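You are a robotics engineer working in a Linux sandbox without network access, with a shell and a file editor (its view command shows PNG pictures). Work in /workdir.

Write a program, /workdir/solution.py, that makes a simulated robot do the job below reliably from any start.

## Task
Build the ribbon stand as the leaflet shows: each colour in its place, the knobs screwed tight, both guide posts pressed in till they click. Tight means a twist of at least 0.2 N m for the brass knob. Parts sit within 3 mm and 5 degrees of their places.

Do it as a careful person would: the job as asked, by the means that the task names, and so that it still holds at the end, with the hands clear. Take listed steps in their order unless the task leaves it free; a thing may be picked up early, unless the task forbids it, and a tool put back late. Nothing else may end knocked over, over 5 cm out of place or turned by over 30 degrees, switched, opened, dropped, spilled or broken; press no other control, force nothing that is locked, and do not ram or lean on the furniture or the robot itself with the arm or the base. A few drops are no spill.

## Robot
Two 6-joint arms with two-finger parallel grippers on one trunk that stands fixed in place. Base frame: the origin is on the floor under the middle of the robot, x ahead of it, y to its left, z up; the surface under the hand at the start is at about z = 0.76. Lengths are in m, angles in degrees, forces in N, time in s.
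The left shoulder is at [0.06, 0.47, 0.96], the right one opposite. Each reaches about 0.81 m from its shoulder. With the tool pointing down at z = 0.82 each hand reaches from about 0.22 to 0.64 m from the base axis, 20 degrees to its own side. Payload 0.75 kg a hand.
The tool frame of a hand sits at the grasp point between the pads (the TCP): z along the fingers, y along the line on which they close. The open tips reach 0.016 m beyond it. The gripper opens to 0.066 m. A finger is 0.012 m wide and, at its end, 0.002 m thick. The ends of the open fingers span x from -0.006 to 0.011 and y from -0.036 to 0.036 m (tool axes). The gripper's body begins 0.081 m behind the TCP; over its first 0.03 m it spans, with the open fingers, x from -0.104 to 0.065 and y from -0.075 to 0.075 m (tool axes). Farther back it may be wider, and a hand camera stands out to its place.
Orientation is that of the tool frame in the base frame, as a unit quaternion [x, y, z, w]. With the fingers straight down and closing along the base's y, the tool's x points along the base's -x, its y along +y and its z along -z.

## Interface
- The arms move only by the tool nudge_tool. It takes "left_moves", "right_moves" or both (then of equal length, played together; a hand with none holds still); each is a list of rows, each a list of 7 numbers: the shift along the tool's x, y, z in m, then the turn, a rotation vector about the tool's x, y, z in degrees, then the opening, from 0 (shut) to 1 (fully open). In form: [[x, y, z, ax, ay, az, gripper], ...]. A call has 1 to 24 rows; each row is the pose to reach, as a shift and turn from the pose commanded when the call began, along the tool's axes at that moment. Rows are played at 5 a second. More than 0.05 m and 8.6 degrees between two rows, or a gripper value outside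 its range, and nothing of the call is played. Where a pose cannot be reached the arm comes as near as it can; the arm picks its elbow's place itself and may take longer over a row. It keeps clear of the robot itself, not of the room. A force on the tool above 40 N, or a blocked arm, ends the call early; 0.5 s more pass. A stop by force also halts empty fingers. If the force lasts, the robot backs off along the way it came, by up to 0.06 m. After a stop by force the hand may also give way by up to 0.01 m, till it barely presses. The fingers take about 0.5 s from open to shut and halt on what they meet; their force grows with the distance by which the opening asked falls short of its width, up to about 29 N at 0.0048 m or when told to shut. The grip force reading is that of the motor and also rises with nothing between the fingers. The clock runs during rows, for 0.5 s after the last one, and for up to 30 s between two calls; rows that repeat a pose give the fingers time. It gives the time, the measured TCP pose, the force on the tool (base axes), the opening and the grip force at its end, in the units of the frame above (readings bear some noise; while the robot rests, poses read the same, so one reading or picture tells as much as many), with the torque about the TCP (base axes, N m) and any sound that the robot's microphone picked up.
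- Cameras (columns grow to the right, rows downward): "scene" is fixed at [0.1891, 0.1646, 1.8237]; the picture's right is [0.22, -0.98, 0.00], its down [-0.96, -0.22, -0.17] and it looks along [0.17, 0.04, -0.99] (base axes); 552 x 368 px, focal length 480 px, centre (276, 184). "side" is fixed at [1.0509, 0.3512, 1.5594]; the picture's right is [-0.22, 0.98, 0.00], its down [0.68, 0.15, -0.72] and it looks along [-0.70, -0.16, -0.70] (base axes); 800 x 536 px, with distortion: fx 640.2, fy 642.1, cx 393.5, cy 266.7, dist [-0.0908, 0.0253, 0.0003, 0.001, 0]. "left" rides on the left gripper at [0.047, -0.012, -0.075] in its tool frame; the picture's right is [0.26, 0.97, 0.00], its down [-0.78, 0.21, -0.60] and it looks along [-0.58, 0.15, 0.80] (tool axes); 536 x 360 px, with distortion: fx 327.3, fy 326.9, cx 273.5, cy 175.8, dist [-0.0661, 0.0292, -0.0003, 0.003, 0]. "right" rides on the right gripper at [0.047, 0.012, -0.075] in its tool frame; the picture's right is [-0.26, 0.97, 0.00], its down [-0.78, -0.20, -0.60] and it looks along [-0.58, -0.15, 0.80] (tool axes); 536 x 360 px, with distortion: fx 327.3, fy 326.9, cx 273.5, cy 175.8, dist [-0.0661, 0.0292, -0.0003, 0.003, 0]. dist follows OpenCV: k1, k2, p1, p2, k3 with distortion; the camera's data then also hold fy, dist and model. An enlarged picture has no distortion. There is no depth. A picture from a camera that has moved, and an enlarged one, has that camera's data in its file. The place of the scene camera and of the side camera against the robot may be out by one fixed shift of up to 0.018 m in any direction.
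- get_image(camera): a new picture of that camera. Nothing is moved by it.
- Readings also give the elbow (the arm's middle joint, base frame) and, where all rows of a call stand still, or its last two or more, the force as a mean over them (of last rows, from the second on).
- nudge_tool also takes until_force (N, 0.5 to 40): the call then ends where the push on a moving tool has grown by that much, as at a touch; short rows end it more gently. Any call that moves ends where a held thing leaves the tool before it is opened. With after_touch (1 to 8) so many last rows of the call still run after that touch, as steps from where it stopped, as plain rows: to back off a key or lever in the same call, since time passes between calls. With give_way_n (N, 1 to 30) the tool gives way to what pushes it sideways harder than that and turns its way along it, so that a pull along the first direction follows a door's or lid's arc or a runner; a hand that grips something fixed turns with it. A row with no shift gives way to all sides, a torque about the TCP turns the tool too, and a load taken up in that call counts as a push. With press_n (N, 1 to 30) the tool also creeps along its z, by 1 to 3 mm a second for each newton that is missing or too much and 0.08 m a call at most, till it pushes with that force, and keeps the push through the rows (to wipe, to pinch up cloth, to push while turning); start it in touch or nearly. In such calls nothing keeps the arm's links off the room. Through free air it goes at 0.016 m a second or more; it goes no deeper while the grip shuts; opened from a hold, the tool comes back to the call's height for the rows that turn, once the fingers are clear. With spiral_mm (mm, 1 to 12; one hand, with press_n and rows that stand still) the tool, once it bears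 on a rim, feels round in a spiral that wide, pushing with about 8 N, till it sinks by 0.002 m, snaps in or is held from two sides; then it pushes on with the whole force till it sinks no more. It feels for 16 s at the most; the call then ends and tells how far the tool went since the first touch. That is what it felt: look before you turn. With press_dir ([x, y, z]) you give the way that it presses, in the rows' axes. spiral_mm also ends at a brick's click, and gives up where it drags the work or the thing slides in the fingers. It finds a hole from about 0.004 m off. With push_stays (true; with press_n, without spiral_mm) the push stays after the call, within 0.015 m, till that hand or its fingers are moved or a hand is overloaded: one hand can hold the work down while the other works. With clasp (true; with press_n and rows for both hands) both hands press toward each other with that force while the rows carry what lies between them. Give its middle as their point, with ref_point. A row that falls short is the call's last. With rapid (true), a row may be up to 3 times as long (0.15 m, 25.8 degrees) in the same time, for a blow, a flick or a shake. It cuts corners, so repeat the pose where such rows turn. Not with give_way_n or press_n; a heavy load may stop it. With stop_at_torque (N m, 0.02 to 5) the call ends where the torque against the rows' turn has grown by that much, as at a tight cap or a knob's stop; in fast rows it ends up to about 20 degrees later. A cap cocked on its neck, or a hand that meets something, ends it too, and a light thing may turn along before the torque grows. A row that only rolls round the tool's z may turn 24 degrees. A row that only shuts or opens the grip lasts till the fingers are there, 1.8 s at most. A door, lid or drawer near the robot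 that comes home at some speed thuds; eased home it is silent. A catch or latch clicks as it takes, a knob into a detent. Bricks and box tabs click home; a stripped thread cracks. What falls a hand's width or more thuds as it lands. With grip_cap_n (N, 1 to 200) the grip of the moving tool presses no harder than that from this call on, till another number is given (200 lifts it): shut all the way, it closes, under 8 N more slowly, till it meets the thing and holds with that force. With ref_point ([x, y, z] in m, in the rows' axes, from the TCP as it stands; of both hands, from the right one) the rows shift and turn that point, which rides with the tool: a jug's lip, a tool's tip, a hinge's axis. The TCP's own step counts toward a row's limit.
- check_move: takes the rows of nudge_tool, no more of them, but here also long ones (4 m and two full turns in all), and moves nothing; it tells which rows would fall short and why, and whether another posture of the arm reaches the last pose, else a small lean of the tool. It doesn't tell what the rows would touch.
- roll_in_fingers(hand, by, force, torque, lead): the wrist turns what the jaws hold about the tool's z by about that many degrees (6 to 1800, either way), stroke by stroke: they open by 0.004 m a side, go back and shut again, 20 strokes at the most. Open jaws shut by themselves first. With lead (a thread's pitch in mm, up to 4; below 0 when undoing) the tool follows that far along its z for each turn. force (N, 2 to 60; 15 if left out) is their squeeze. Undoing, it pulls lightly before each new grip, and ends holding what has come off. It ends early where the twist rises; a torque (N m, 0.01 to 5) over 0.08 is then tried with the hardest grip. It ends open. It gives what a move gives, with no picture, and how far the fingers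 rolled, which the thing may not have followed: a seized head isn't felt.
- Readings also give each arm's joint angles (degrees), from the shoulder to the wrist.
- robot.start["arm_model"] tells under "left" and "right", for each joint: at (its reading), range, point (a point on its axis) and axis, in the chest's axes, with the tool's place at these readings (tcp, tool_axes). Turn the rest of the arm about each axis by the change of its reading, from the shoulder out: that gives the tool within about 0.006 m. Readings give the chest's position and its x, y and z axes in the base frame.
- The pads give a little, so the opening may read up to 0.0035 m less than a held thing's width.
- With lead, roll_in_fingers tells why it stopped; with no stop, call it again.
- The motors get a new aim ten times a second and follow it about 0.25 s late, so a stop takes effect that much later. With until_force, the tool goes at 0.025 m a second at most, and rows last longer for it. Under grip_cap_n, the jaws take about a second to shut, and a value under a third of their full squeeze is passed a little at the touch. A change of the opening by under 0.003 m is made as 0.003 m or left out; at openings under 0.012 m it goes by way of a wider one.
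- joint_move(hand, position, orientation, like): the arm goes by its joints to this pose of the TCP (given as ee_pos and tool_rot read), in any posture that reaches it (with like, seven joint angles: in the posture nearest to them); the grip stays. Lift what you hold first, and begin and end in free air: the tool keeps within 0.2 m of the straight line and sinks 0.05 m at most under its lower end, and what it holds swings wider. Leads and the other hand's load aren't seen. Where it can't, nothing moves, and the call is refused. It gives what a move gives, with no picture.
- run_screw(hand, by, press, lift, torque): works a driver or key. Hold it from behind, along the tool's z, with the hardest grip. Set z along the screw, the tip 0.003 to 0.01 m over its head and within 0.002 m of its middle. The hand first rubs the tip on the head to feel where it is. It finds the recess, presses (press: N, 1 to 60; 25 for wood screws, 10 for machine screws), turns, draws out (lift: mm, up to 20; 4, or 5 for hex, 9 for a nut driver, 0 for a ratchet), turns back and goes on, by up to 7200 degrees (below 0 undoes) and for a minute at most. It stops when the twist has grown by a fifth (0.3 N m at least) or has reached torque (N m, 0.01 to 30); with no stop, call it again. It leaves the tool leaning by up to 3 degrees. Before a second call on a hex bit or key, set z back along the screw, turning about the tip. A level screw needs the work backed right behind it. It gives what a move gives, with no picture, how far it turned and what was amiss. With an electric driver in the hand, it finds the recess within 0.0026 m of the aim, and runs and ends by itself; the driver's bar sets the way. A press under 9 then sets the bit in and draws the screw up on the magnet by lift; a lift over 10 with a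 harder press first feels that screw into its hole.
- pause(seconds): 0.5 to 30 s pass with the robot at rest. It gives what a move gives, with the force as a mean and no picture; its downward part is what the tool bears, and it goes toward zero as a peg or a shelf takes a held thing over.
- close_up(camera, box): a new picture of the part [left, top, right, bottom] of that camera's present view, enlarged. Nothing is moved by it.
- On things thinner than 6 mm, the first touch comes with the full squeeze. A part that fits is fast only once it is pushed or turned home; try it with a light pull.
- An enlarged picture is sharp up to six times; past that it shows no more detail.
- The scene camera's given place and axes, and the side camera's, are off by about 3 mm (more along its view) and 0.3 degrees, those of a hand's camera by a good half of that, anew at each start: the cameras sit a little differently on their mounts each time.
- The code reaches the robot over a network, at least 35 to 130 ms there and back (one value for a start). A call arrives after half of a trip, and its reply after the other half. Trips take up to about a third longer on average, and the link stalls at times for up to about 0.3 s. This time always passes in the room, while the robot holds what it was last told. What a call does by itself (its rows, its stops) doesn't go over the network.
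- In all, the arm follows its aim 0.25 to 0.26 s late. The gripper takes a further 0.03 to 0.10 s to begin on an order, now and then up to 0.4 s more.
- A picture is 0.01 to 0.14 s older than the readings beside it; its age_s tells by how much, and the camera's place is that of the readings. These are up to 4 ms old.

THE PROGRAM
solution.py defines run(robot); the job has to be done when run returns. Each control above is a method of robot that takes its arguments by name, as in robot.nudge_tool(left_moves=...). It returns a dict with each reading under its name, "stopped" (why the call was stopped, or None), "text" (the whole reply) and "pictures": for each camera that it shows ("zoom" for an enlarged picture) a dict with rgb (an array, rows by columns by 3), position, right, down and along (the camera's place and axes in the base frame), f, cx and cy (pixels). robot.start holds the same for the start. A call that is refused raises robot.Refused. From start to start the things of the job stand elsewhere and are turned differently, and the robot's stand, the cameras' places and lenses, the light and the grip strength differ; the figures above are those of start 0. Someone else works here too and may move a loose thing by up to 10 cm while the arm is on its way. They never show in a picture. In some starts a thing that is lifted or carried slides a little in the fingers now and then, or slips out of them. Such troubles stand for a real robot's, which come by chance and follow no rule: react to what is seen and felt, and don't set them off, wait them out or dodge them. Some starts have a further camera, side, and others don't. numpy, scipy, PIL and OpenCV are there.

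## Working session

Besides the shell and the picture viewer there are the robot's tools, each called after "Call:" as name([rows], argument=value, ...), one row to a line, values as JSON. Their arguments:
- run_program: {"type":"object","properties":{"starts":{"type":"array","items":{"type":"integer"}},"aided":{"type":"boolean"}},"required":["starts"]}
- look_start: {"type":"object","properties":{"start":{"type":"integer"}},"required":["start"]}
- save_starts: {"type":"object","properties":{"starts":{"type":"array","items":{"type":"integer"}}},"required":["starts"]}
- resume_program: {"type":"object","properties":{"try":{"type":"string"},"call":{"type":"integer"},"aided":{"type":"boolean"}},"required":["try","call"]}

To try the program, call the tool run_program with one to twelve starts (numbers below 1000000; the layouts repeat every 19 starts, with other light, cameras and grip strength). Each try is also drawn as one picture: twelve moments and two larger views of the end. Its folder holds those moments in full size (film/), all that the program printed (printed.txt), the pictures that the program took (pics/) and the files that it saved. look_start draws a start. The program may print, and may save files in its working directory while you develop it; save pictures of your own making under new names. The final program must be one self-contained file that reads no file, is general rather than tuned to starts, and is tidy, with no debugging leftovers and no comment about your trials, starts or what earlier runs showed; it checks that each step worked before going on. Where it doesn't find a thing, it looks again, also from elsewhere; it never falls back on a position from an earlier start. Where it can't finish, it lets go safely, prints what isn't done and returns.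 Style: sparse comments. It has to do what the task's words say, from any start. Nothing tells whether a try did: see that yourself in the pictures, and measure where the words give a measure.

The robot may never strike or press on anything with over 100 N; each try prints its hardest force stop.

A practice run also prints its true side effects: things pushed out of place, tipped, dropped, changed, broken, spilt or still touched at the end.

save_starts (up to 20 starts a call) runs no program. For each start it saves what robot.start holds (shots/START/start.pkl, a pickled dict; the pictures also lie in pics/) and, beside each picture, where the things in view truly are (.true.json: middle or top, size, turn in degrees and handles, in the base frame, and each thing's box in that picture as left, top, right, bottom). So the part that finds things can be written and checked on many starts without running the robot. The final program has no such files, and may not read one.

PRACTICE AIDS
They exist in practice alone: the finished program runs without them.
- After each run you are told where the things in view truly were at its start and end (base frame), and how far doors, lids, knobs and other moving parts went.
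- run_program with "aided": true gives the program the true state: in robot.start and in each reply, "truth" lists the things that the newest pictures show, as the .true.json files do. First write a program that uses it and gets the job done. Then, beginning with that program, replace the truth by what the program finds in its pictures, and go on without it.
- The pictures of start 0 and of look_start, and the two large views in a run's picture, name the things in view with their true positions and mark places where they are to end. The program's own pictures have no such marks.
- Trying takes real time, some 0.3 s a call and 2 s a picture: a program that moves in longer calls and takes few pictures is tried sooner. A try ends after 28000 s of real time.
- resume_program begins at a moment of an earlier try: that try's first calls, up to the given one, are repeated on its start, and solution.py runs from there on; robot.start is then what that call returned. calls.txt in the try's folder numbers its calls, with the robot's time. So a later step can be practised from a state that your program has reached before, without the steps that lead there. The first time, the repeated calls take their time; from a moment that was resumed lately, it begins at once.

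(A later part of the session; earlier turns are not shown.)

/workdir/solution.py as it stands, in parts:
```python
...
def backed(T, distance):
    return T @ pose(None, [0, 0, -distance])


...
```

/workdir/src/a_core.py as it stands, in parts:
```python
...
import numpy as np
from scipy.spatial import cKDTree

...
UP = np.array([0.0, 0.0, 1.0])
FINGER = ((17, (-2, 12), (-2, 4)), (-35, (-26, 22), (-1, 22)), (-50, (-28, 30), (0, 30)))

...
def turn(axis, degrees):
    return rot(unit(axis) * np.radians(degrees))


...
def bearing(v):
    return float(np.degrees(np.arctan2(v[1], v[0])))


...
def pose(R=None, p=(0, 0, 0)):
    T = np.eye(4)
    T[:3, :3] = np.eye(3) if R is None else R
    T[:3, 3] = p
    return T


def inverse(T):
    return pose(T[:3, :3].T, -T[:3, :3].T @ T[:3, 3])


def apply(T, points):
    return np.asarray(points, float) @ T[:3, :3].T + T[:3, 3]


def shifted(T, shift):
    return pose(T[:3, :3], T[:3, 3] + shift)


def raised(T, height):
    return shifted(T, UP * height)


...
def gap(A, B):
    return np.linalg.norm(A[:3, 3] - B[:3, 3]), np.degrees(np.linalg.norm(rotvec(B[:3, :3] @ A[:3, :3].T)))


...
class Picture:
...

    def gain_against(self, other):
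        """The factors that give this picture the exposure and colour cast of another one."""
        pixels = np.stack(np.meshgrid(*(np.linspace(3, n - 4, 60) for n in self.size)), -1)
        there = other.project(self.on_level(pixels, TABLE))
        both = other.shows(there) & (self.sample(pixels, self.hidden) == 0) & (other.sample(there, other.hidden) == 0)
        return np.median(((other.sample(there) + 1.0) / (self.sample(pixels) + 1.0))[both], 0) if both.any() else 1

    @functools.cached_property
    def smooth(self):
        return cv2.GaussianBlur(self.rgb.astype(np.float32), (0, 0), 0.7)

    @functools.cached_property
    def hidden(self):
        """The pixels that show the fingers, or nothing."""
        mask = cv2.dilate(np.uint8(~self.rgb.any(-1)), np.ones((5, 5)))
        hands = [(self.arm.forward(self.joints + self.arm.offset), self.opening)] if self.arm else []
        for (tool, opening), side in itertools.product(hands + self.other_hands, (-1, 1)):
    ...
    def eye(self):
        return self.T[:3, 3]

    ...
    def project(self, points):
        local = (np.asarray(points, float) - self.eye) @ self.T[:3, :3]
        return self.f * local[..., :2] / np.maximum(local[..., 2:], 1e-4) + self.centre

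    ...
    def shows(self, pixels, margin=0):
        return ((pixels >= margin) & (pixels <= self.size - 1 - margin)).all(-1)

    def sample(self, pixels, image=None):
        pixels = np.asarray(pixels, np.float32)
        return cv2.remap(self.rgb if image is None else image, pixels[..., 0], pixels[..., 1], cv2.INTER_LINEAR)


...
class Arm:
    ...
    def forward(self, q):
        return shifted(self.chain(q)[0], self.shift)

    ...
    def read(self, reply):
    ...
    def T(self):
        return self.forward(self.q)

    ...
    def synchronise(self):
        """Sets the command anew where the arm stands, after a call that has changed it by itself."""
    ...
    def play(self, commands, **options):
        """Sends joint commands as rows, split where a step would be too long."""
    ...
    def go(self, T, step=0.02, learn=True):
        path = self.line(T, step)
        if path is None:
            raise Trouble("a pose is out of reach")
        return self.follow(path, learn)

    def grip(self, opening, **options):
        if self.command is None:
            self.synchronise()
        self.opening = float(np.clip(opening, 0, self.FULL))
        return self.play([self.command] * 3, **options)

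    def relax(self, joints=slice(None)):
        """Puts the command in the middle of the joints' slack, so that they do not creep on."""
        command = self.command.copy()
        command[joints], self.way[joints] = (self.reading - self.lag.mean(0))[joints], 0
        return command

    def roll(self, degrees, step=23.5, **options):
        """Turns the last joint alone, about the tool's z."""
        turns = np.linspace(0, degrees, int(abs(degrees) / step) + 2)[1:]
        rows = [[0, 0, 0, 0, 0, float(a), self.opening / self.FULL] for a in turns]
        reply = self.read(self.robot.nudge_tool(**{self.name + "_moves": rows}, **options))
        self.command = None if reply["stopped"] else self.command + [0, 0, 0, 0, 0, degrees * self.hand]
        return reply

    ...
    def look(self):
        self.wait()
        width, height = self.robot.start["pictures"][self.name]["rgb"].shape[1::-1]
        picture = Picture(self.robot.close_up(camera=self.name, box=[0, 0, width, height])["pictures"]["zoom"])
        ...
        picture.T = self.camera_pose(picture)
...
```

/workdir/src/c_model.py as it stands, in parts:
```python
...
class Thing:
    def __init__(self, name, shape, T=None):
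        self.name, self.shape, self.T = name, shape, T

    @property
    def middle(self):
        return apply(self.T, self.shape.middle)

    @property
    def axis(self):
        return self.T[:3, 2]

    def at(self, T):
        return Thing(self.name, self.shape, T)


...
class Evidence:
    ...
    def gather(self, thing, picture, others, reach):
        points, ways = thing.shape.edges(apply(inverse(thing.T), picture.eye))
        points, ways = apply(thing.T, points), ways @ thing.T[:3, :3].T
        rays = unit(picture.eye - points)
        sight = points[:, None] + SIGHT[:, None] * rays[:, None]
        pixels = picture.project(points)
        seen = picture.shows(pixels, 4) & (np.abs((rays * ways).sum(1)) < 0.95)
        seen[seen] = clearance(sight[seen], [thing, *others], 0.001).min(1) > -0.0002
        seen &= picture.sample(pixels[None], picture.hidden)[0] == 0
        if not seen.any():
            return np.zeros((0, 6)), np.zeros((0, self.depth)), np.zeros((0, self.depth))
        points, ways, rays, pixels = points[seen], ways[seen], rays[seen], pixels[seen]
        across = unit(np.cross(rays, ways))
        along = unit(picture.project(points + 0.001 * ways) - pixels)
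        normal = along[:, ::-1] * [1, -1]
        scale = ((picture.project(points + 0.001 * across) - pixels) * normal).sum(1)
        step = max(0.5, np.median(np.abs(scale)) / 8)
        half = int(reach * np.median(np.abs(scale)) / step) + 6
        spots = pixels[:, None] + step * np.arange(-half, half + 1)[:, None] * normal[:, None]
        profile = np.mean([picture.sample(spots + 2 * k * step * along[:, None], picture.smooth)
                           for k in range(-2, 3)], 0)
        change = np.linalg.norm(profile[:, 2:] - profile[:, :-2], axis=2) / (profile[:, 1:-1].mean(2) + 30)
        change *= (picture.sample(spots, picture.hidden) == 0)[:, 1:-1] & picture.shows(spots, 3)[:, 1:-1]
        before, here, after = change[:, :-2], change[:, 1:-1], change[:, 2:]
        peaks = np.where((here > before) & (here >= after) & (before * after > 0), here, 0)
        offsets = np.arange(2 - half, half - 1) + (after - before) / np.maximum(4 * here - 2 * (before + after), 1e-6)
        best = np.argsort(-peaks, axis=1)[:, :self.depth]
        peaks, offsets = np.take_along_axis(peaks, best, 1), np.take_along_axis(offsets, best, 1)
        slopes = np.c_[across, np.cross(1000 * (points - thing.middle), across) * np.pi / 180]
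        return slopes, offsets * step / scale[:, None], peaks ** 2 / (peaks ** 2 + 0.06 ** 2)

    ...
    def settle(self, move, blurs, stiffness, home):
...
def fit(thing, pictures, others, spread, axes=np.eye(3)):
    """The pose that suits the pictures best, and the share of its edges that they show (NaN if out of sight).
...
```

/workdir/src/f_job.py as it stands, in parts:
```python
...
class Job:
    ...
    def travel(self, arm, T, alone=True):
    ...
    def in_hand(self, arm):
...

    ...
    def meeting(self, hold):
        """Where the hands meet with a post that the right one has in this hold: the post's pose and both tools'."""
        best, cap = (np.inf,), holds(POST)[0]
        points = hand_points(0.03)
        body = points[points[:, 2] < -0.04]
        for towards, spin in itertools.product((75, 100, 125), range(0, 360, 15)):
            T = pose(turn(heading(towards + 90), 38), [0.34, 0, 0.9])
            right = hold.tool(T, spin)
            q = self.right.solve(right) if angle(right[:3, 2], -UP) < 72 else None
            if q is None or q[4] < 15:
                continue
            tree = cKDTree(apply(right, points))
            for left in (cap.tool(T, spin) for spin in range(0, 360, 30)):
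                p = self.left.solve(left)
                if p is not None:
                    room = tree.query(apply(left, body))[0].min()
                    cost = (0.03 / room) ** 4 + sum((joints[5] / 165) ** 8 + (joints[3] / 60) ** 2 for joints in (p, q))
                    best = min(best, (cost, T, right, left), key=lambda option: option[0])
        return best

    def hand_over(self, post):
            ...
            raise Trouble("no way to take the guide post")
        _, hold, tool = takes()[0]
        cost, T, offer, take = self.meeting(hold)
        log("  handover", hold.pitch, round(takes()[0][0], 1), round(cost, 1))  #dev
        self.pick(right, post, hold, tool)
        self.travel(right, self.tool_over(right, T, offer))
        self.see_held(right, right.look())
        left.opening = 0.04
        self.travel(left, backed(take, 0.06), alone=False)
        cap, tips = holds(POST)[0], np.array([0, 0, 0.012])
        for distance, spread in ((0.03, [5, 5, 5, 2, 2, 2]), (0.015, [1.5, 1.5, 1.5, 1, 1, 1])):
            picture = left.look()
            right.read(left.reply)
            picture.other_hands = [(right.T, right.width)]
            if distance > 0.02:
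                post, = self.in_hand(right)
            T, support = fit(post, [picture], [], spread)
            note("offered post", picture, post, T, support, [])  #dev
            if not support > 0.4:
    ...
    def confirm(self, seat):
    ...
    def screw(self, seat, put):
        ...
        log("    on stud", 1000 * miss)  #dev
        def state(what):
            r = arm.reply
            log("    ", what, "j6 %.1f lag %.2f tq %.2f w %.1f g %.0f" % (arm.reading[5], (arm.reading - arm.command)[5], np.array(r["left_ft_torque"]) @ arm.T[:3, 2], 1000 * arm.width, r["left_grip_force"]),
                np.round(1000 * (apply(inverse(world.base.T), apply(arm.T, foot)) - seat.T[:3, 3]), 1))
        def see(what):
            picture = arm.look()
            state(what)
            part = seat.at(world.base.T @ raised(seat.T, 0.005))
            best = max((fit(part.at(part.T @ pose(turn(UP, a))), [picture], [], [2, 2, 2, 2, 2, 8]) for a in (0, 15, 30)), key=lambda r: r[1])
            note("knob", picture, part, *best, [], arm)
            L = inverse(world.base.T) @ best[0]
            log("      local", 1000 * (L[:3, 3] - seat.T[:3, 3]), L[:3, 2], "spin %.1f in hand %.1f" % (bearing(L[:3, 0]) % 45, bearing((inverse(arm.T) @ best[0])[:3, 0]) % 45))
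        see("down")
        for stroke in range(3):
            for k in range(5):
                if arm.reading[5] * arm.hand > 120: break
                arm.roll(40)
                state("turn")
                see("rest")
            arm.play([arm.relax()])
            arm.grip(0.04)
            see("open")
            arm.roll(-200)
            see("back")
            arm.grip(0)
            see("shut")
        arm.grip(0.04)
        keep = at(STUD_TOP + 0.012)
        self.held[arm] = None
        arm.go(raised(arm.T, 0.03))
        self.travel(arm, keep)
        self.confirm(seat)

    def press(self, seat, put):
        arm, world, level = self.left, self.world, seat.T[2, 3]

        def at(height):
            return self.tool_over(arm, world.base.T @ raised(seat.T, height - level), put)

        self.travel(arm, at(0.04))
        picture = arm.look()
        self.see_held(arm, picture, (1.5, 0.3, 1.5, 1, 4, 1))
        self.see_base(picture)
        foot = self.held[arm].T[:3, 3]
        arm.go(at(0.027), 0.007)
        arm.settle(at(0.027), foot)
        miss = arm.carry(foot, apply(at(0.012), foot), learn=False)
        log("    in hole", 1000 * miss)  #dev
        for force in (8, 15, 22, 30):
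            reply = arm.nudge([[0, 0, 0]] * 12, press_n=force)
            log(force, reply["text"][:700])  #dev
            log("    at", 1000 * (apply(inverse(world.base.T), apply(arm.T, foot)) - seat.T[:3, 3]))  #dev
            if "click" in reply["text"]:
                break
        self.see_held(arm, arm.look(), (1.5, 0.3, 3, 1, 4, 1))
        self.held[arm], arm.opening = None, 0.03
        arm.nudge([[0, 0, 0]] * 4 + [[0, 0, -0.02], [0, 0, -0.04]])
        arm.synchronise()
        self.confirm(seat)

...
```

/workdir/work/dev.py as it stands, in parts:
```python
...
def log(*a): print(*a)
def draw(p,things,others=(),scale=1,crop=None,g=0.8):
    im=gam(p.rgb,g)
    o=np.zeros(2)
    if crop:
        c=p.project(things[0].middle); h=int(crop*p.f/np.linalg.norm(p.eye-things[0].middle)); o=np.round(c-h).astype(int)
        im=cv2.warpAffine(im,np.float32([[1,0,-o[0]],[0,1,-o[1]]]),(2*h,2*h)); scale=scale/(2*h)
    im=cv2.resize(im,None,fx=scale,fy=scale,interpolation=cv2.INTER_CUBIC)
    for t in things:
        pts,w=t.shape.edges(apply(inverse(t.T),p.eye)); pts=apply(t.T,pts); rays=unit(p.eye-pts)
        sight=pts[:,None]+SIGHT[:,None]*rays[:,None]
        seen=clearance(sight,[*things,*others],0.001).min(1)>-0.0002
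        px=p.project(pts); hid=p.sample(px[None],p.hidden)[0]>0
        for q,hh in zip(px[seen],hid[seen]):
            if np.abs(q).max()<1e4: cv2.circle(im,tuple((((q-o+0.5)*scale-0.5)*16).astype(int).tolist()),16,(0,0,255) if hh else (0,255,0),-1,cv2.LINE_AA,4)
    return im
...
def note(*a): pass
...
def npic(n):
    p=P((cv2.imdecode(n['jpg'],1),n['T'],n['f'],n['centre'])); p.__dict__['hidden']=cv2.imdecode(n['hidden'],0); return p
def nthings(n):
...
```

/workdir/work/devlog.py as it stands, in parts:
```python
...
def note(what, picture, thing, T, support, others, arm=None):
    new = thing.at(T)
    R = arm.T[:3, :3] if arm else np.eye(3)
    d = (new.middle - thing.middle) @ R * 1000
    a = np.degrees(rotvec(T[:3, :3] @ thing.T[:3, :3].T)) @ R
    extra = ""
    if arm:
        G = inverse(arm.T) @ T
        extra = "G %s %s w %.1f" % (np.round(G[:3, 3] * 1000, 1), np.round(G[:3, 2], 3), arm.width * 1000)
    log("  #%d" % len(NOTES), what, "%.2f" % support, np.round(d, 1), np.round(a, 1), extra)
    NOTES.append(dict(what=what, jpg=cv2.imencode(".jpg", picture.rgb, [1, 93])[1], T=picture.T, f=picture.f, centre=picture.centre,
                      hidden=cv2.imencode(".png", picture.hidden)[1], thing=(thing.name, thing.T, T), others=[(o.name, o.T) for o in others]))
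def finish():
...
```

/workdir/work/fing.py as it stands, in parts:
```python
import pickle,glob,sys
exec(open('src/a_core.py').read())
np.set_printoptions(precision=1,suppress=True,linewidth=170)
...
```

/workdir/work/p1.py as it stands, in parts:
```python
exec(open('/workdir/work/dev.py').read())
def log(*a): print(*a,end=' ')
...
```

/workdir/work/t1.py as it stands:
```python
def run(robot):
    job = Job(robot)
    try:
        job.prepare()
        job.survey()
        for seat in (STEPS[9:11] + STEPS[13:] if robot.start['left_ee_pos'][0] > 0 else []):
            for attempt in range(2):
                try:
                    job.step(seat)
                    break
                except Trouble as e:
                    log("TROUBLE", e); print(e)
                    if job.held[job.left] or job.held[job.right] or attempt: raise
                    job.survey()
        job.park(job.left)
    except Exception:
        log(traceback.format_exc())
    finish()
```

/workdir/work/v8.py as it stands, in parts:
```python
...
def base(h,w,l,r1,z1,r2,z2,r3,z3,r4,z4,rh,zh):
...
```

View /workdir/work/a.png

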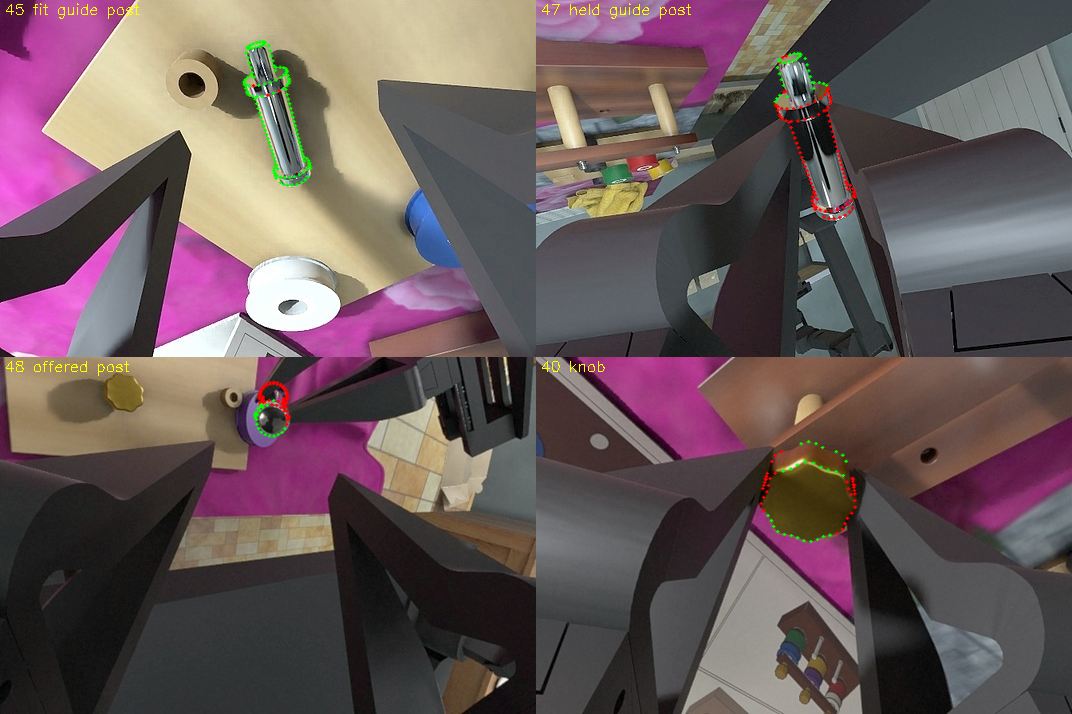

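```bash
cd /workdir && python - <<'E'
s=open('src/a_core.py').read()
old=s[s.index('    @functools.cached_property\n    def hidden(self):'):s.index('    @property\n    def eye(self):')]
new='''    def fingers(self, margin):
        """The corners of each finger in view."""
        hands = [(self.arm.forward(self.joints + self.arm.offset), self.opening)] if self.arm else []
        return [apply(tool, np.array([(x, side * (500 * opening + y), z) for z, xs, outer in FINGER
                                      for x in xs for y in (-margin, outer)]) / 1000)
                for tool, opening in hands + self.other_hands for side in (-1, 1)]

    @functools.cached_property
    def hidden(self):
        """The pixels that show the fingers, or nothing."""
        mask = cv2.dilate(np.uint8(~self.rgb.any(-1)), np.ones((5, 5)))
        for corners in self.fingers(1.5):
            cv2.fillConvexPoly(mask, cv2.convexHull(self.project(corners).astype(np.int32)), 1)
        return mask * np.uint8(255)

    @functools.cached_property
    def finger_faces(self):
        return [ConvexHull(corners).equations for corners in self.fingers(0)]

    def screened(self, points):
        """Whether a finger lies between the eye and each point."""
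        result = np.zeros(len(points), bool)
        for faces in self.finger_faces:
            start, end = (ends @ faces[:, :3].T + faces[:, 3] for ends in (points, self.eye))
            share = start / (start - end + 1e-12)
            result |= np.where(start > end, share, 0).max(1) < np.where(start > end, 1, share).min(1)
        return result

'''
s=s.replace(old,new)
s=s.replace("FINGER = ((17, (-2, 12), (-2, 4)), (-35, (-26, 22), (-1, 22)), (-50, (-28, 30), (0, 30)))","FINGER = ((17, (-2, 11), 4), (-35, (-26, 22), 22), (-50, (-28, 30), 30))")
s=s.replace("from scipy.spatial import cKDTree","from scipy.spatial import ConvexHull, cKDTree")
s=s.replace('''        self.command = None if reply["stopped"] else self.command + [0, 0, 0, 0, 0, degrees * self.hand]
''','''        self.command = self.reading.copy() if reply["stopped"] else self.command + [0, 0, 0, 0, 0, degrees * self.hand]
''')
open('src/a_core.py','w').write(s)
s=open('src/c_model.py').read()
s=s.replace('''        seen &= picture.sample(pixels[None], picture.hidden)[0] == 0
''','''        seen &= ~picture.screened(points)
''')
s=s.replace('''        change *= (picture.sample(spots, picture.hidden) == 0)[:, 1:-1] & picture.shows(spots, 3)[:, 1:-1]
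''','''        clear = picture.sample(spots, picture.hidden) == 0
        change *= ((clear | ~clear[:, half, None]) & picture.shows(spots, 3))[:, 1:-1]
''')
open('src/c_model.py','w').write(s)

s=open('src/f_job.py').read()
old=s[s.index('        def state(what):'):s.index('    def press(self')]
new='''        def state(what):
            r = arm.reply
            log("    ", what, "j6 %.1f lag %.2f tq %.2f w %.1f" % (arm.reading[5], (arm.reading - arm.command)[5], np.array(r["left_ft_torque"]) @ arm.T[:3, 2], 1000 * arm.width),
                np.round(1000 * (apply(inverse(world.base.T), apply(arm.T, foot)) - seat.T[:3, 3]), 1))
        part, = self.in_hand(arm)
        def see(what):
            picture = arm.look()
            state(what)
            best = max((fit(part.at(part.T @ pose(turn(UP, a))), [picture], [], [1.5, 1.5, 1.5, 0.5, 0.5, 8]) for a in (0, 15, 30)), key=lambda r: r[1])
            note("knob", picture, part, *best, [], arm)
            part.T = best[0]
            L = inverse(world.base.T) @ best[0]
            log("      local", 1000 * (L[:3, 3] - seat.T[:3, 3]), "spin %.1f in hand %.1f" % (bearing(L[:3, 0]) % 45, bearing((inverse(arm.T) @ best[0])[:3, 0]) % 45))
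        total, tight = 0, False
        for stroke in range(9):
            while not tight and arm.reading[5] * arm.hand < 160:
                before = arm.reading[5]
                tight = arm.roll(min(165 - arm.reading[5] * arm.hand, 140), 6, stop_at_torque=0.12)["stopped"]
                total += abs(arm.reading[5] - before)
            state("turned %d" % total)
            if tight:
                see("seated")
                for k in range(12):
                    arm.roll(2.5)
                    state("tighten")
                    if k % 4 == 3: see("rest")
            arm.play([arm.relax()])
            arm.grip(0.04)
            if tight:
                see("open")
                break
            arm.roll(-165 - arm.reading[5] * arm.hand)
            see("back")
            goal = shifted(arm.T, part.T[:3, 3] - apply(arm.T, [0, 0, 0.0195]))
            if gap(goal, arm.T)[0] > 0.002:
                arm.go(goal, learn=False)
            arm.settle(goal, foot, 0.0007)
            arm.grip(0)
        self.held[arm] = None
        arm.go(raised(arm.T, 0.03))
        arm.synchronise()
        self.travel(arm, raised(put, 0.035))
        self.confirm(seat)

'''
s=s.replace(old,new)
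s=s.replace("self.travel(left, backed(take, 0.06), alone=False)","self.travel(left, take @ pose(None, [0.025, 0, -0.04]), alone=False)")
s=s.replace("for distance, spread in ((0.03, [5, 5, 5, 2, 2, 2]), (0.015, [1.5, 1.5, 1.5, 1, 1, 1])):","for distance, spread in ((0.021, [3, 3, 3, 1.5, 1.5, 1.5]), (0.012, [1.5, 1.5, 1.5, 1, 1, 1])):")
s=s.replace("room = tree.query(apply(left, body))[0].min()","room = tree.query(apply(left, np.vstack([body, body + [0.025, 0, -0.04]])))[0].min()")
open('src/f_job.py','w').write(s)
s=open('work/dev.py').read()
s=s.replace("p.__dict__['hidden']=cv2.imdecode(n['hidden'],0); return p","p.other_hands=n.get('hands',[]); return p").replace("hid=p.sample(px[None],p.hidden)[0]>0","hid=p.screened(pts)")
open('work/dev.py','w').write(s)
s=open('work/devlog.py').read()
s=s.replace('hidden=cv2.imencode(".png", picture.hidden)[1]','hands=([(picture.arm.forward(picture.joints + picture.arm.offset), picture.opening)] if picture.arm else []) + picture.other_hands')
open('work/devlog.py','w').write(s)
E
cat src/*.py work/devlog.py work/t1.py > solution.py && python -c "import ast;ast.parse(open('solution.py').read())"
```

```text
(no output)
```

Call:
run_program(starts=[1921,1935])

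```text
start 1921: the program ran to its end; ended at 572 s after 312 calls; force stops 1, the hardest at 42 N; side effects: rs guide is still touched; picture: runs/019_start1921/film.png
truly, at the start (base frame, m): ribbon stand base middle [0.405, 0.278, 0.808], turned 172.0 degrees; spacer ring middle [0.395, 0.618, 0.773], turned 71.0 degrees; wide red reel middle [0.318, 0.608, 0.782], turned -90.0 degrees; narrow white reel middle [0.507, 0.086, 0.776], turned 35.0 degrees; spacer ring middle [0.39, 0.8, 0.765], turned 166.0 degrees; wide yellow reel middle [0.271, 0.741, 0.781], turned -125.0 degrees; narrow purple reel middle [0.341, -0.076, 0.775], turned -144.0 degrees; spacer ring middle [0.401, 0.476, 0.773], turned 47.0 degrees; wide green reel middle [0.362, 0.687, 0.782], turned -90.0 degrees; narrow blue reel middle [0.4, 0.094, 0.776], turned -90.0 degrees; top bar middle [0.448, 0.608, 0.781], turned -90.0 degrees; brass knob middle [0.286, 0.038, 0.778], turned 148.0 degrees; brass knob middle [0.317, 0.111, 0.778], turned 28.0 degrees; brass knob middle [0.339, 0.058, 0.778], turned -135.0 degrees; guide post middle [0.435, -0.01, 0.776], turned 66.0 degrees; guide post middle [0.473, -0.117, 0.768], turned 97.0 degrees
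truly, at the end (base frame, m): ribbon stand base middle [0.406, 0.282, 0.808], turned 171.0 degrees; spacer ring middle [0.395, 0.618, 0.773], turned 71.0 degrees; wide red reel middle [0.318, 0.608, 0.782], turned -90.0 degrees; narrow white reel middle [0.507, 0.086, 0.776], turned 35.0 degrees; spacer ring middle [0.39, 0.8, 0.765], turned 166.0 degrees; wide yellow reel middle [0.271, 0.741, 0.781], turned -125.0 degrees; narrow purple reel middle [0.341, -0.076, 0.775], turned -144.0 degrees; spacer ring middle [0.401, 0.476, 0.773], turned 47.0 degrees; wide green reel middle [0.362, 0.687, 0.782], turned -90.0 degrees; narrow blue reel middle [0.4, 0.094, 0.776], turned -90.0 degrees; top bar middle [0.403, 0.264, 0.845], turned 171.0 degrees; brass knob middle [0.286, 0.038, 0.778], turned 148.0 degrees; brass knob middle [0.485, 0.251, 0.86], turned 115.0 degrees; brass knob middle [0.339, 0.058, 0.778], turned -136.0 degrees; guide post middle [0.453, 0.315, 0.8], turned 116.0 degrees; guide post middle [0.473, -0.117, 0.768], turned 97.0 degrees
the guide post is not seen in the fingers

start 1935: the program ran to its end; ended at 615 s after 337 calls; force stops 0; side effects: rs board b is still touched; picture: runs/019_start1935/film.png
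truly, at the start (base frame, m): ribbon stand base middle [0.407, 0.338, 0.808], turned -14.0 degrees; spacer ring middle [0.376, 0.789, 0.765], turned 81.0 degrees; wide red reel middle [0.32, 0.618, 0.782], turned -94.0 degrees; narrow white reel middle [0.481, 0.104, 0.776], turned -99.0 degrees; spacer ring middle [0.469, 0.755, 0.771], turned 123.0 degrees; wide yellow reel middle [0.269, 0.528, 0.781], turned -1.0 degrees; narrow purple reel middle [0.302, 0.138, 0.776], turned -57.0 degrees; spacer ring middle [0.386, 0.566, 0.773], turned 57.0 degrees; wide green reel middle [0.302, 0.755, 0.782], turned -162.0 degrees; narrow blue reel middle [0.402, 0.116, 0.776], turned -99.0 degrees; top bar middle [0.449, 0.609, 0.781], turned -94.0 degrees; brass knob middle [0.359, 0.009, 0.778], turned -127.0 degrees; brass knob middle [0.367, 0.056, 0.778], turned 162.0 degrees; brass knob middle [0.436, 0.022, 0.778], turned -24.0 degrees; guide post middle [0.462, -0.025, 0.776], turned 114.0 degrees; guide post middle [0.356, -0.053, 0.771], turned -116.0 degrees
truly, at the end (base frame, m): ribbon stand base middle [0.403, 0.34, 0.808], turned -17.0 degrees; spacer ring middle [0.376, 0.789, 0.765], turned 81.0 degrees; wide red reel middle [0.32, 0.618, 0.782], turned -94.0 degrees; narrow white reel middle [0.482, 0.104, 0.776], turned -99.0 degrees; spacer ring middle [0.469, 0.755, 0.771], turned 123.0 degrees; wide yellow reel middle [0.269, 0.528, 0.781], turned -1.0 degrees; narrow purple reel middle [0.302, 0.139, 0.776], turned -57.0 degrees; spacer ring middle [0.386, 0.566, 0.773], turned 57.0 degrees; wide green reel middle [0.302, 0.755, 0.782], turned -162.0 degrees; narrow blue reel middle [0.403, 0.117, 0.776], turned -99.0 degrees; top bar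 middle [0.409, 0.357, 0.845], turned 163.0 degrees; brass knob middle [0.359, 0.009, 0.778], turned -127.0 degrees; brass knob middle [0.33, 0.382, 0.86], turned 172.0 degrees; brass knob middle [0.436, 0.022, 0.778], turned -24.0 degrees; guide post middle [0.459, -0.026, 0.776], turned -168.0 degrees; guide post middle [0.356, -0.053, 0.771], turned -117.0 degrees
the fingers do not get down round the guide post
the fingers do not get down round the guide post
```

```bash
cd /workdir && for r in 1921 1935; do grep -vE "found|calib|settle|^left|^right|^chest|^time" runs/019_start$r/log.txt | sed 's/  */ /g' | awk '/on stud/{f=1} f' | sed -E 's/(#[0-9]+ knob [0-9.]+) \[[^]]*\] \[[^]]*\] (G \[[^]]*\]).*/\1 \2/' | tr '\n' ' ' | sed -E 's/ (turned|tighten|rest|open|STEP|TROUBLE|plan|Traceback|HEARD|#[0-9]+ (fit|held|off))/\n\1/g; s/back j6 [-0-9.]+ lag [-0-9.]+ tq [-0-9.]+ w [0-9.]+//g' | cut -c1-230 | head -48; echo; done
```

```text
 on stud [ 0.28 -1.05 2.79] 
turned 187 j6 -165.0 lag 0.40 tq -0.01 w 26.1 [0.1 0.9 3.6]   [0.6 0.2 2.8]  #17 knob 0.69 G [-0.2 0.1 19.8]  local [0.36 0.64 4.15] spin 28.4 in hand 24.1 
turned 516 j6 -164.5 lag 0.83 tq -0.02 w 26.0 [0.1 0.1 3.1]   [-0.7 -0. 3.4]  #18 knob 0.69 G [-0.4 0.3 21.3]  local [-0.72 0.41 3.19] spin 9.9 in hand 43.0 
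turned 846 j6 -165.1 lag 0.28 tq -0.03 w 26.3 [-0.5 0.1 3.2]   [-1. 0.1 3.7]  #19 knob 0.71 G [-0.5 -0.2 22.1]  local [-1.33 0.16 2.86] spin 40.1 in hand 12.6 
turned 1176 j6 -165.4 lag 0.42 tq -0.01 w 26.1 [ 0.3 -0.1 -0.2]   [-1. -0.1 0.5]  #20 knob 0.71 G [-0.7 -0.1 19.7]  local [-1. -0.26 2.03] spin 26.6 in hand 26.6 
turned 1506 j6 -165.2 lag 0.41 tq -0.02 w 26.2 [-0.9 -1. 0.7]   [-1.3 -0.7 1.2]  #21 knob 0.68 G [-0.8 -0.4 21. ]  local [-1.52 -1.09 1.36] spin 9.5 in hand 43.8 
turned 1835 j6 -165.0 lag 0.45 tq -0.03 w 26.3 [-0.9 -2.5 1.7]   [-1.1 -3. 2. ]  #22 knob 0.71 G [ 0. -0.1 22.4]  local [-1.71 -2.57 0.83] spin 40.1 in hand 13.2 
HEARD left 441.8 {} stopped in row 4 (left hand): the torque grew by the amount asked; the commanded pose is now the measured one [] 
turned 2128 j6 -127.3 lag 0.00 tq 0.34 w 26.1 [-0.2 -2.5 -3.5]  seated j6 -126.7 lag 0.57 tq 0.19 w 26.1 [-0.2 -2.5 -3.5]  #23 knob 0.67 G [ 0.8 -0.2 17.8]  local [-1.41 -3.47 -0.13] spin 20.7 in hand 11.1 
tighten j6 -127.0 lag 2.81 tq -0.29 w 26.1 [-0.3 -2.6 -3.6] 
tighten j6 -128.8 lag 3.45 tq -0.40 w 26.1 [-0.3 -2.6 -3.6] 
tighten j6 -131.6 lag 3.15 tq -0.43 w 26.1 [-0.3 -2.6 -3.6] 
tighten j6 -133.7 lag 3.62 tq -0.47 w 26.1 [-0.2 -2.6 -3.6] 
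rest j6 -134.1 lag 3.15 tq -0.37 w 26.1 [-0.2 -2.6 -3.6]  #24 knob 0.64 G [ 0.2 -0.3 18.3]  local [-0.95 -3.34 -0.76] spin 13.1 in hand 11.5 
tighten j6 -136.1 lag 3.65 tq -0.52 w 26.1 [-0.2 -2.5 -3.6] 
tighten j6 -138.5 lag 3.82 tq -0.55 w 26.2 [-0.2 -2.6 -3.6] 
tighten j6 -141.4 lag 3.42 tq -0.43 w 26.1 [-0. -2.4 -3.6] 
tighten j6 -144.0 lag 3.29 tq -0.45 w 26.3 [ 0. -2.4 -3.6] 
rest j6 -144.3 lag 3.01 tq -0.32 w 26.3 [-0.1 -2.4 -3.6]  #25 knob 0.75 G [ 0.1 -0.5 18.7]  local [-0.71 -3.07 -1.18] spin 12.3 in hand 2.1 
tighten j6 -146.8 lag 2.97 tq -0.43 w 26.3 [ 0.2 -2.2 -3.6] 
tighten j6 -149.4 lag 2.89 tq -0.36 w 26.3 [ 0.1 -2.2 -3.6] 
tighten j6 -152.2 lag 2.58 tq -0.33 w 26.2 [ 0. -2.2 -3.6] 
tighten j6 -154.8 lag 2.52 tq -0.30 w 26.0 [ 0.1 -2.3 -3.7] 
rest j6 -155.1 lag 2.18 tq -0.24 w 26.2 [ 0.1 -2.3 -3.6]  #26 knob 0.79 G [-0.1 -0.4 18.7]  local [-0.5 -2.74 -1.16] spin 11.5 in hand 37.2 
open j6 -154.2 lag 1.19 tq -0.00 w 40.1 [-0.8 -1.6 -2.6]  #27 knob 0.75 G [-0.4 -1.8 19.7]  local [-0.96 -3.43 -1.25] spin 10.6 in hand 39.2 
#28 fit base 0.88 [1.1 3.8 0.3] [ 0.2 0.1 -0.7]  
#29 fit knob 0.67 [-0.1 0.4 -0.8] [-0.5 -0.3 8. ]   seated True [ 0.09 -0.28 -0.84] 0.6
STEP guide post 470.4  handover -90 0.5 1.2 
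#30 fit guide post 0.78 [-2.3 2.8 0.4] [-0.7 0.4 -0.3]  
#31 fit blue reel 0.86 [-1.3 3.2 1. ] [ 1.1 0.5 -0. ]  
#32 fit guide post 0.78 [-0.2 -0.1 0.7] [ 0.1 -0. -0. ]   down [-0.3 0.04 -0.32]  gripped 0.0104 32.7 
#33 held guide post 0.70 [-0.1 -0.4 -0.5] [-0. 1. -0.2] G [27.4 -0.7 8.2] [-1. 0.01 0.01] w 10.4 
#34 held guide post 0.84 [ 0.2 0. -0.1] [0. 0.3 0.2] G [27.5 -0.6 7.9] [-1. 0.01 0.02] w 10.4 
#35 offered post 0.63 [ 0.5 -0.8 -0.1] [0.5 0.1 0.2]  
#36 offered post 0.71 [ 0.3 -0.5 0.1] [0.2 0.1 0. ]   at cap [ 0.45 -2.39 0.67]  gripped 0.0144 [0.91 0.53 0.7 ] 
#37 held guide post 0.77 [-0.1 0.9 0. ] [-0.6 1.1 -0. ] G [ 2.4 -0. 61.3] [-0.02 -0. -1. ] w 14.4 
#38 held guide post 0.69 [0.6 0.1 0.5] [ 0.1 -0.9 -0. ] G [ 2.6 0. 61.8] [-0. 0. -1.] w 14.4 
#39 fit base 0.76 [-0.1 -0.1 -0. ] [ 0. 0. -0.]   in hole [ 1.01 -0.12 0.56] 8 time_s: 562.4  at [-4.42 0.1 -0.9 ] 15 time_s: 565.4  at [-5.74 0.21 -2.53] 22 time_s: 568.4  at [ -7.52 -0.81 -17.58] 
HEARD left 570.8 {} stopped in row 10 (left hand): the force on the tool passed its limit at 42 N (the readings are from after the stop); the commanded pose is now the measured one [] 30 time_s: 570.8  at [ -9.88 -1.31 -31.22] 
#40 held guide post 0.31 [-1. 0. -1.] [ 0. -4.5 0. ] G [-0.6 0. 60.7] [ 0.08 0. -1. ] w 10.7
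TROUBLE the guide post is not seen in the fingers
Traceback (most recent call last):  File "solution.py", line 1612, in run  job.step(seat)  ~~~~~~~~^^^^^^  File "solution.py", line 1577, in step  {KNOB: self.screw, POST: self.press}.get(seat.shape, self.thread)(seat, put)  ~~~~~

 on stud [ 3.62 -1.86 9.42] 
turned 166 j6 -165.1 lag 0.29 tq -0.00 w 25.5 [ 1.3 -1. 0.2]   [ 2. -1.4 0.5]  #18 knob 0.53 G [ 1.7 -1.8 8.6]  local [ 2.03 0.98 10.41] spin 29.7 in hand 44.4 
turned 495 j6 -164.6 lag 0.64 tq -0.08 w 26.1 [ 3.1 1.8 19.6]   [ 3.6 2.3 20.3]  #19 knob 0.53 G [-0.9 1.8 30. ]  local [1.73 1.49 8.72] spin 10.1 in hand 19.9 
turned 825 j6 -165.0 lag 0.23 tq -0.02 w 25.2 [ 4.5 3.1 11.6]   [ 4.8 2.9 12.1]  #20 knob 0.42 G [-0.6 3.7 22.1]  local [2.18 0.14 8.35] spin 12.7 in hand 18.8 
turned 1156 j6 -165.0 lag 0.72 tq -0.02 w 26.4 [ 4. 0.6 11.4]   [ 4.3 1.2 12.3]  #21 knob 0.54 G [-1.5 1.6 24. ]  local [1.58 0.73 6.45] spin 1.3 in hand 29.7 
turned 1487 j6 -165.1 lag 0.52 tq -0.06 w 26.4 [ 4.2 1.3 10. ]   [ 5.3 1.4 10.9]  #22 knob 0.64 G [-2.4 1.4 24.9]  local [1.87 1.17 4.04] spin 27.0 in hand 4.7 
turned 1816 j6 -164.2 lag 1.03 tq -0.08 w 26.7 [1.4 2.6 6.3]   [1.9 2.6 7.3]  #23 knob 0.56 G [ 0.2 0.4 22.4]  local [0.95 2.82 3.33] spin 7.4 in hand 25.0 
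turned 2147 j6 -165.7 lag 0.08 tq -0.04 w 26.4 [1.2 2.8 2.9]   [2.1 2.2 3.5]  #24 knob 0.66 G [-1.1 0.2 19.6]  local [-0.43 2.99 2.1 ] spin 29.0 in hand 3.6 
HEARD left 504.7 {} stopped in row 8 (left hand): the torque grew by the amount asked; the commanded pose is now the measured one [] 
turned 2184 j6 128.0 lag 0.00 tq 0.13 w 26.4 [-0.1 0.8 5.1]  seated j6 128.4 lag 0.38 tq 0.04 w 26.4 [-0.2 0.7 5.2]  #25 knob 0.63 G [-0.3 -0. 21.3]  local [-0.83 2.38 2.23] spin 38.2 in hand 3.5 
tighten j6 127.7 lag 2.15 tq -0.29 w 26.4 [-0.2 0.6 5.2] 
tighten j6 125.1 lag 2.05 tq -0.31 w 26.4 [-0.1 0.3 5.1] 
tighten j6 122.9 lag 2.39 tq -0.39 w 26.4 [-0.1 0.1 5.1] 
tighten j6 120.1 lag 2.08 tq -0.35 w 26.7 [-0. 0.1 5.1] 
rest j6 119.7 lag 1.66 tq -0.23 w 26.4 [-0.1 0.1 5.1]  #26 knob 0.65 G [-1.1 -0.2 21.6]  local [-0.68 2.47 1.82] spin 32.2 in hand 1.4 
tighten j6 117.9 lag 2.38 tq -0.43 w 26.7 [-0. -0.2 5.1] 
tighten j6 114.6 lag 1.53 tq -0.20 w 26.4 [-0.4 -0.9 5.3] 
tighten j6 112.2 lag 1.71 tq -0.27 w 26.4 [-0.4 -1. 5.3] 
tighten j6 109.8 lag 1.72 tq -0.36 w 26.4 [-0.5 -1.2 5.2] 
rest j6 109.6 lag 1.55 tq -0.30 w 26.4 [-0.4 -1.2 5.3]  #27 knob 0.60 G [-2.8 -0.2 21.5]  local [-1.28 2.94 1.88] spin 30.0 in hand 38.4 
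tighten j6 107.4 lag 1.88 tq -0.29 w 26.1 [-0.5 -1.6 5.3] 
tighten j6 104.9 lag 1.84 tq -0.35 w 26.1 [-0.5 -2. 5.2] 
tighten j6 101.9 lag 1.32 tq -0.18 w 25.5 [-0.5 -2.7 5.2] 
tighten j6 99.8 lag 1.79 tq -0.17 w 25.5 [-0.6 -2.9 5.2] 
rest j6 99.6 lag 1.52 tq -0.22 w 25.2 [-0.6 -2.9 5.2]  #28 knob 0.69 G [-5.7 0.3 20.9]  local [-1.82 4.13 2.28] spin 32.0 in hand 26.3 
open j6 100.0 lag 0.56 tq -0.03 w 40.2 [ 0.8 -2.8 8. ]  #29 knob 0.64 G [-7.2 3.1 25.3]  local [-3.02 4.7 0.18] spin 30.9 in hand 27.9 
#30 fit base 0.59 [-3.3 2.8 -0.8] [-0.2 -0. -2.6]  
#31 fit knob 0.55 [0. 0.4 0.4] [-0. -0.5 -4.8]   seated True [-0.04 0.41 0.45] 0.4
STEP guide post 531.8  handover -90 2.5 1.2 
#32 fit guide post 0.66 [-1.6 1.7 3. ] [1. 0.8 0.1]  
#33 fit knob 0.72 [-2.3 1.8 0.4] [ 1.3 0.8 -0.3]  
#34 fit guide post 0.73 [ 0.3 -0.3 0.6] [-0.6 -0.5 0. ]   down [ 1.74 -1.11 4.35]  trimmed [ 2.13 -0.82 4.25]
TROUBLE the fingers do not get down round the guide post
STEP guide post 540.1 
#35 fit base 0.63 [-0.8 0.2 2. ] [-0.2 0.3 -0.2]   handover -90 2.4 1.2 
#36 fit guide post 0.67 [-1.4 1.8 3. ] [0.7 0.5 0.1]  
#37 fit knob 0.73 [-2. 2.6 1.1] [ 2.6 1.5 -0.6]  
#38 fit guide post 0.73 [ 0.1 -0.3 0.6] [-0.5 -0.4 -0.1]   down [ 1.49 -0.35 4.65]  trimmed [ 1.7 -0.2 4.46]
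TROUBLE the fingers do not get down round the guide post
Traceback (most recent call last):  File "solution.py", line 1612, in run  job.step(seat)  ~~~~~~~~^^^^^^  File "solution.py", line 1576, in step  put = self.fetch(seat)  File "solution.py", line 1438, in fetch  self.hand_over(thi
```

```bash
cd /workdir; ls; ls src work runs | head -150; wc -l src/*.py
```

```text
pics
runs
shots
solution.py
src
start0
work
runs:
002_start14
003_start13
004_start13
005_start0
005_start13
006_start13
007_start13
008_start13
009_start13
010_start190
010_start191
010_start192
010_start193
010_start194
010_start195
010_start196
010_start197
010_start198
010_start199
011_start200
011_start201
011_start202
011_start203
011_start204
011_start205
011_start206
011_start207
011_start208
012_start1904
012_start1913
013_start1904
013_start1913
014_start1904
014_start1913
015_start1902
015_start1916
016_start1902
017_start1921
017_start1935
018_start1921
019_start1921
019_start1935

src:
a_core.py
b_calib.py
c_model.py
d_find.py
e_plan.py
f_job.py

work:
a.png
b.png
ba.py
ba_005_start0.pkl
ba_005_start13.pkl
c0.txt
c1.txt
cal0.pkl
cal1.pkl
cal10.pkl
cal11.pkl
cal12.pkl
cal13.pkl
cal14.pkl
cal15.pkl
cal16.pkl
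cal17.pkl
cal18.pkl
cal2.pkl
cal3.pkl
cal4.pkl
cal5.pkl
cal6.pkl
cal7.pkl
cal8.pkl
cal9.pkl
calall.py
calt.py
cam.py
collect1.py
dev.py
devlog.py
fing.py
fitk.py
fitk2.py
fitk3.py
id1.py
m0.png
m18.png
m9.png
match_005_start0.pkl
match_005_start13.pkl
meas.py
mont.py
ncal0.pkl
ncal13.pkl
ncal2.pkl
ncal4.pkl
ncal7.pkl
ncal9.pkl
o.txt
p1.py
q1.py
q2.py
q3.py
q4.py
res_005_start0_left.pkl
res_005_start0_right.pkl
res_005_start13_left.pkl
res_005_start13_right.pkl
sfm.py
show.py
sv0.pkl
sv1.pkl
sv10.pkl
sv11.pkl
sv12.pkl
sv13.pkl
sv14.pkl
sv15.pkl
sv16.pkl
sv17.pkl
sv18.pkl
sv2.pkl
sv3.pkl
sv4.pkl
sv5.pkl
sv6.pkl
sv7.pkl
sv8.pkl
sv9.pkl
t1.py
t_data.py
t_geo.py
t_geo2.py
v1.py
v10.py
v11.py
v12.py
v13.py
v2.py
v3.py
v4.py
v5.py
v6.py
v7.py
v8.py
  459 src/a_core.py
  130 src/b_calib.py
  200 src/c_model.py
  170 src/d_find.py
  127 src/e_plan.py
  491 src/f_job.py
 1577 total
```

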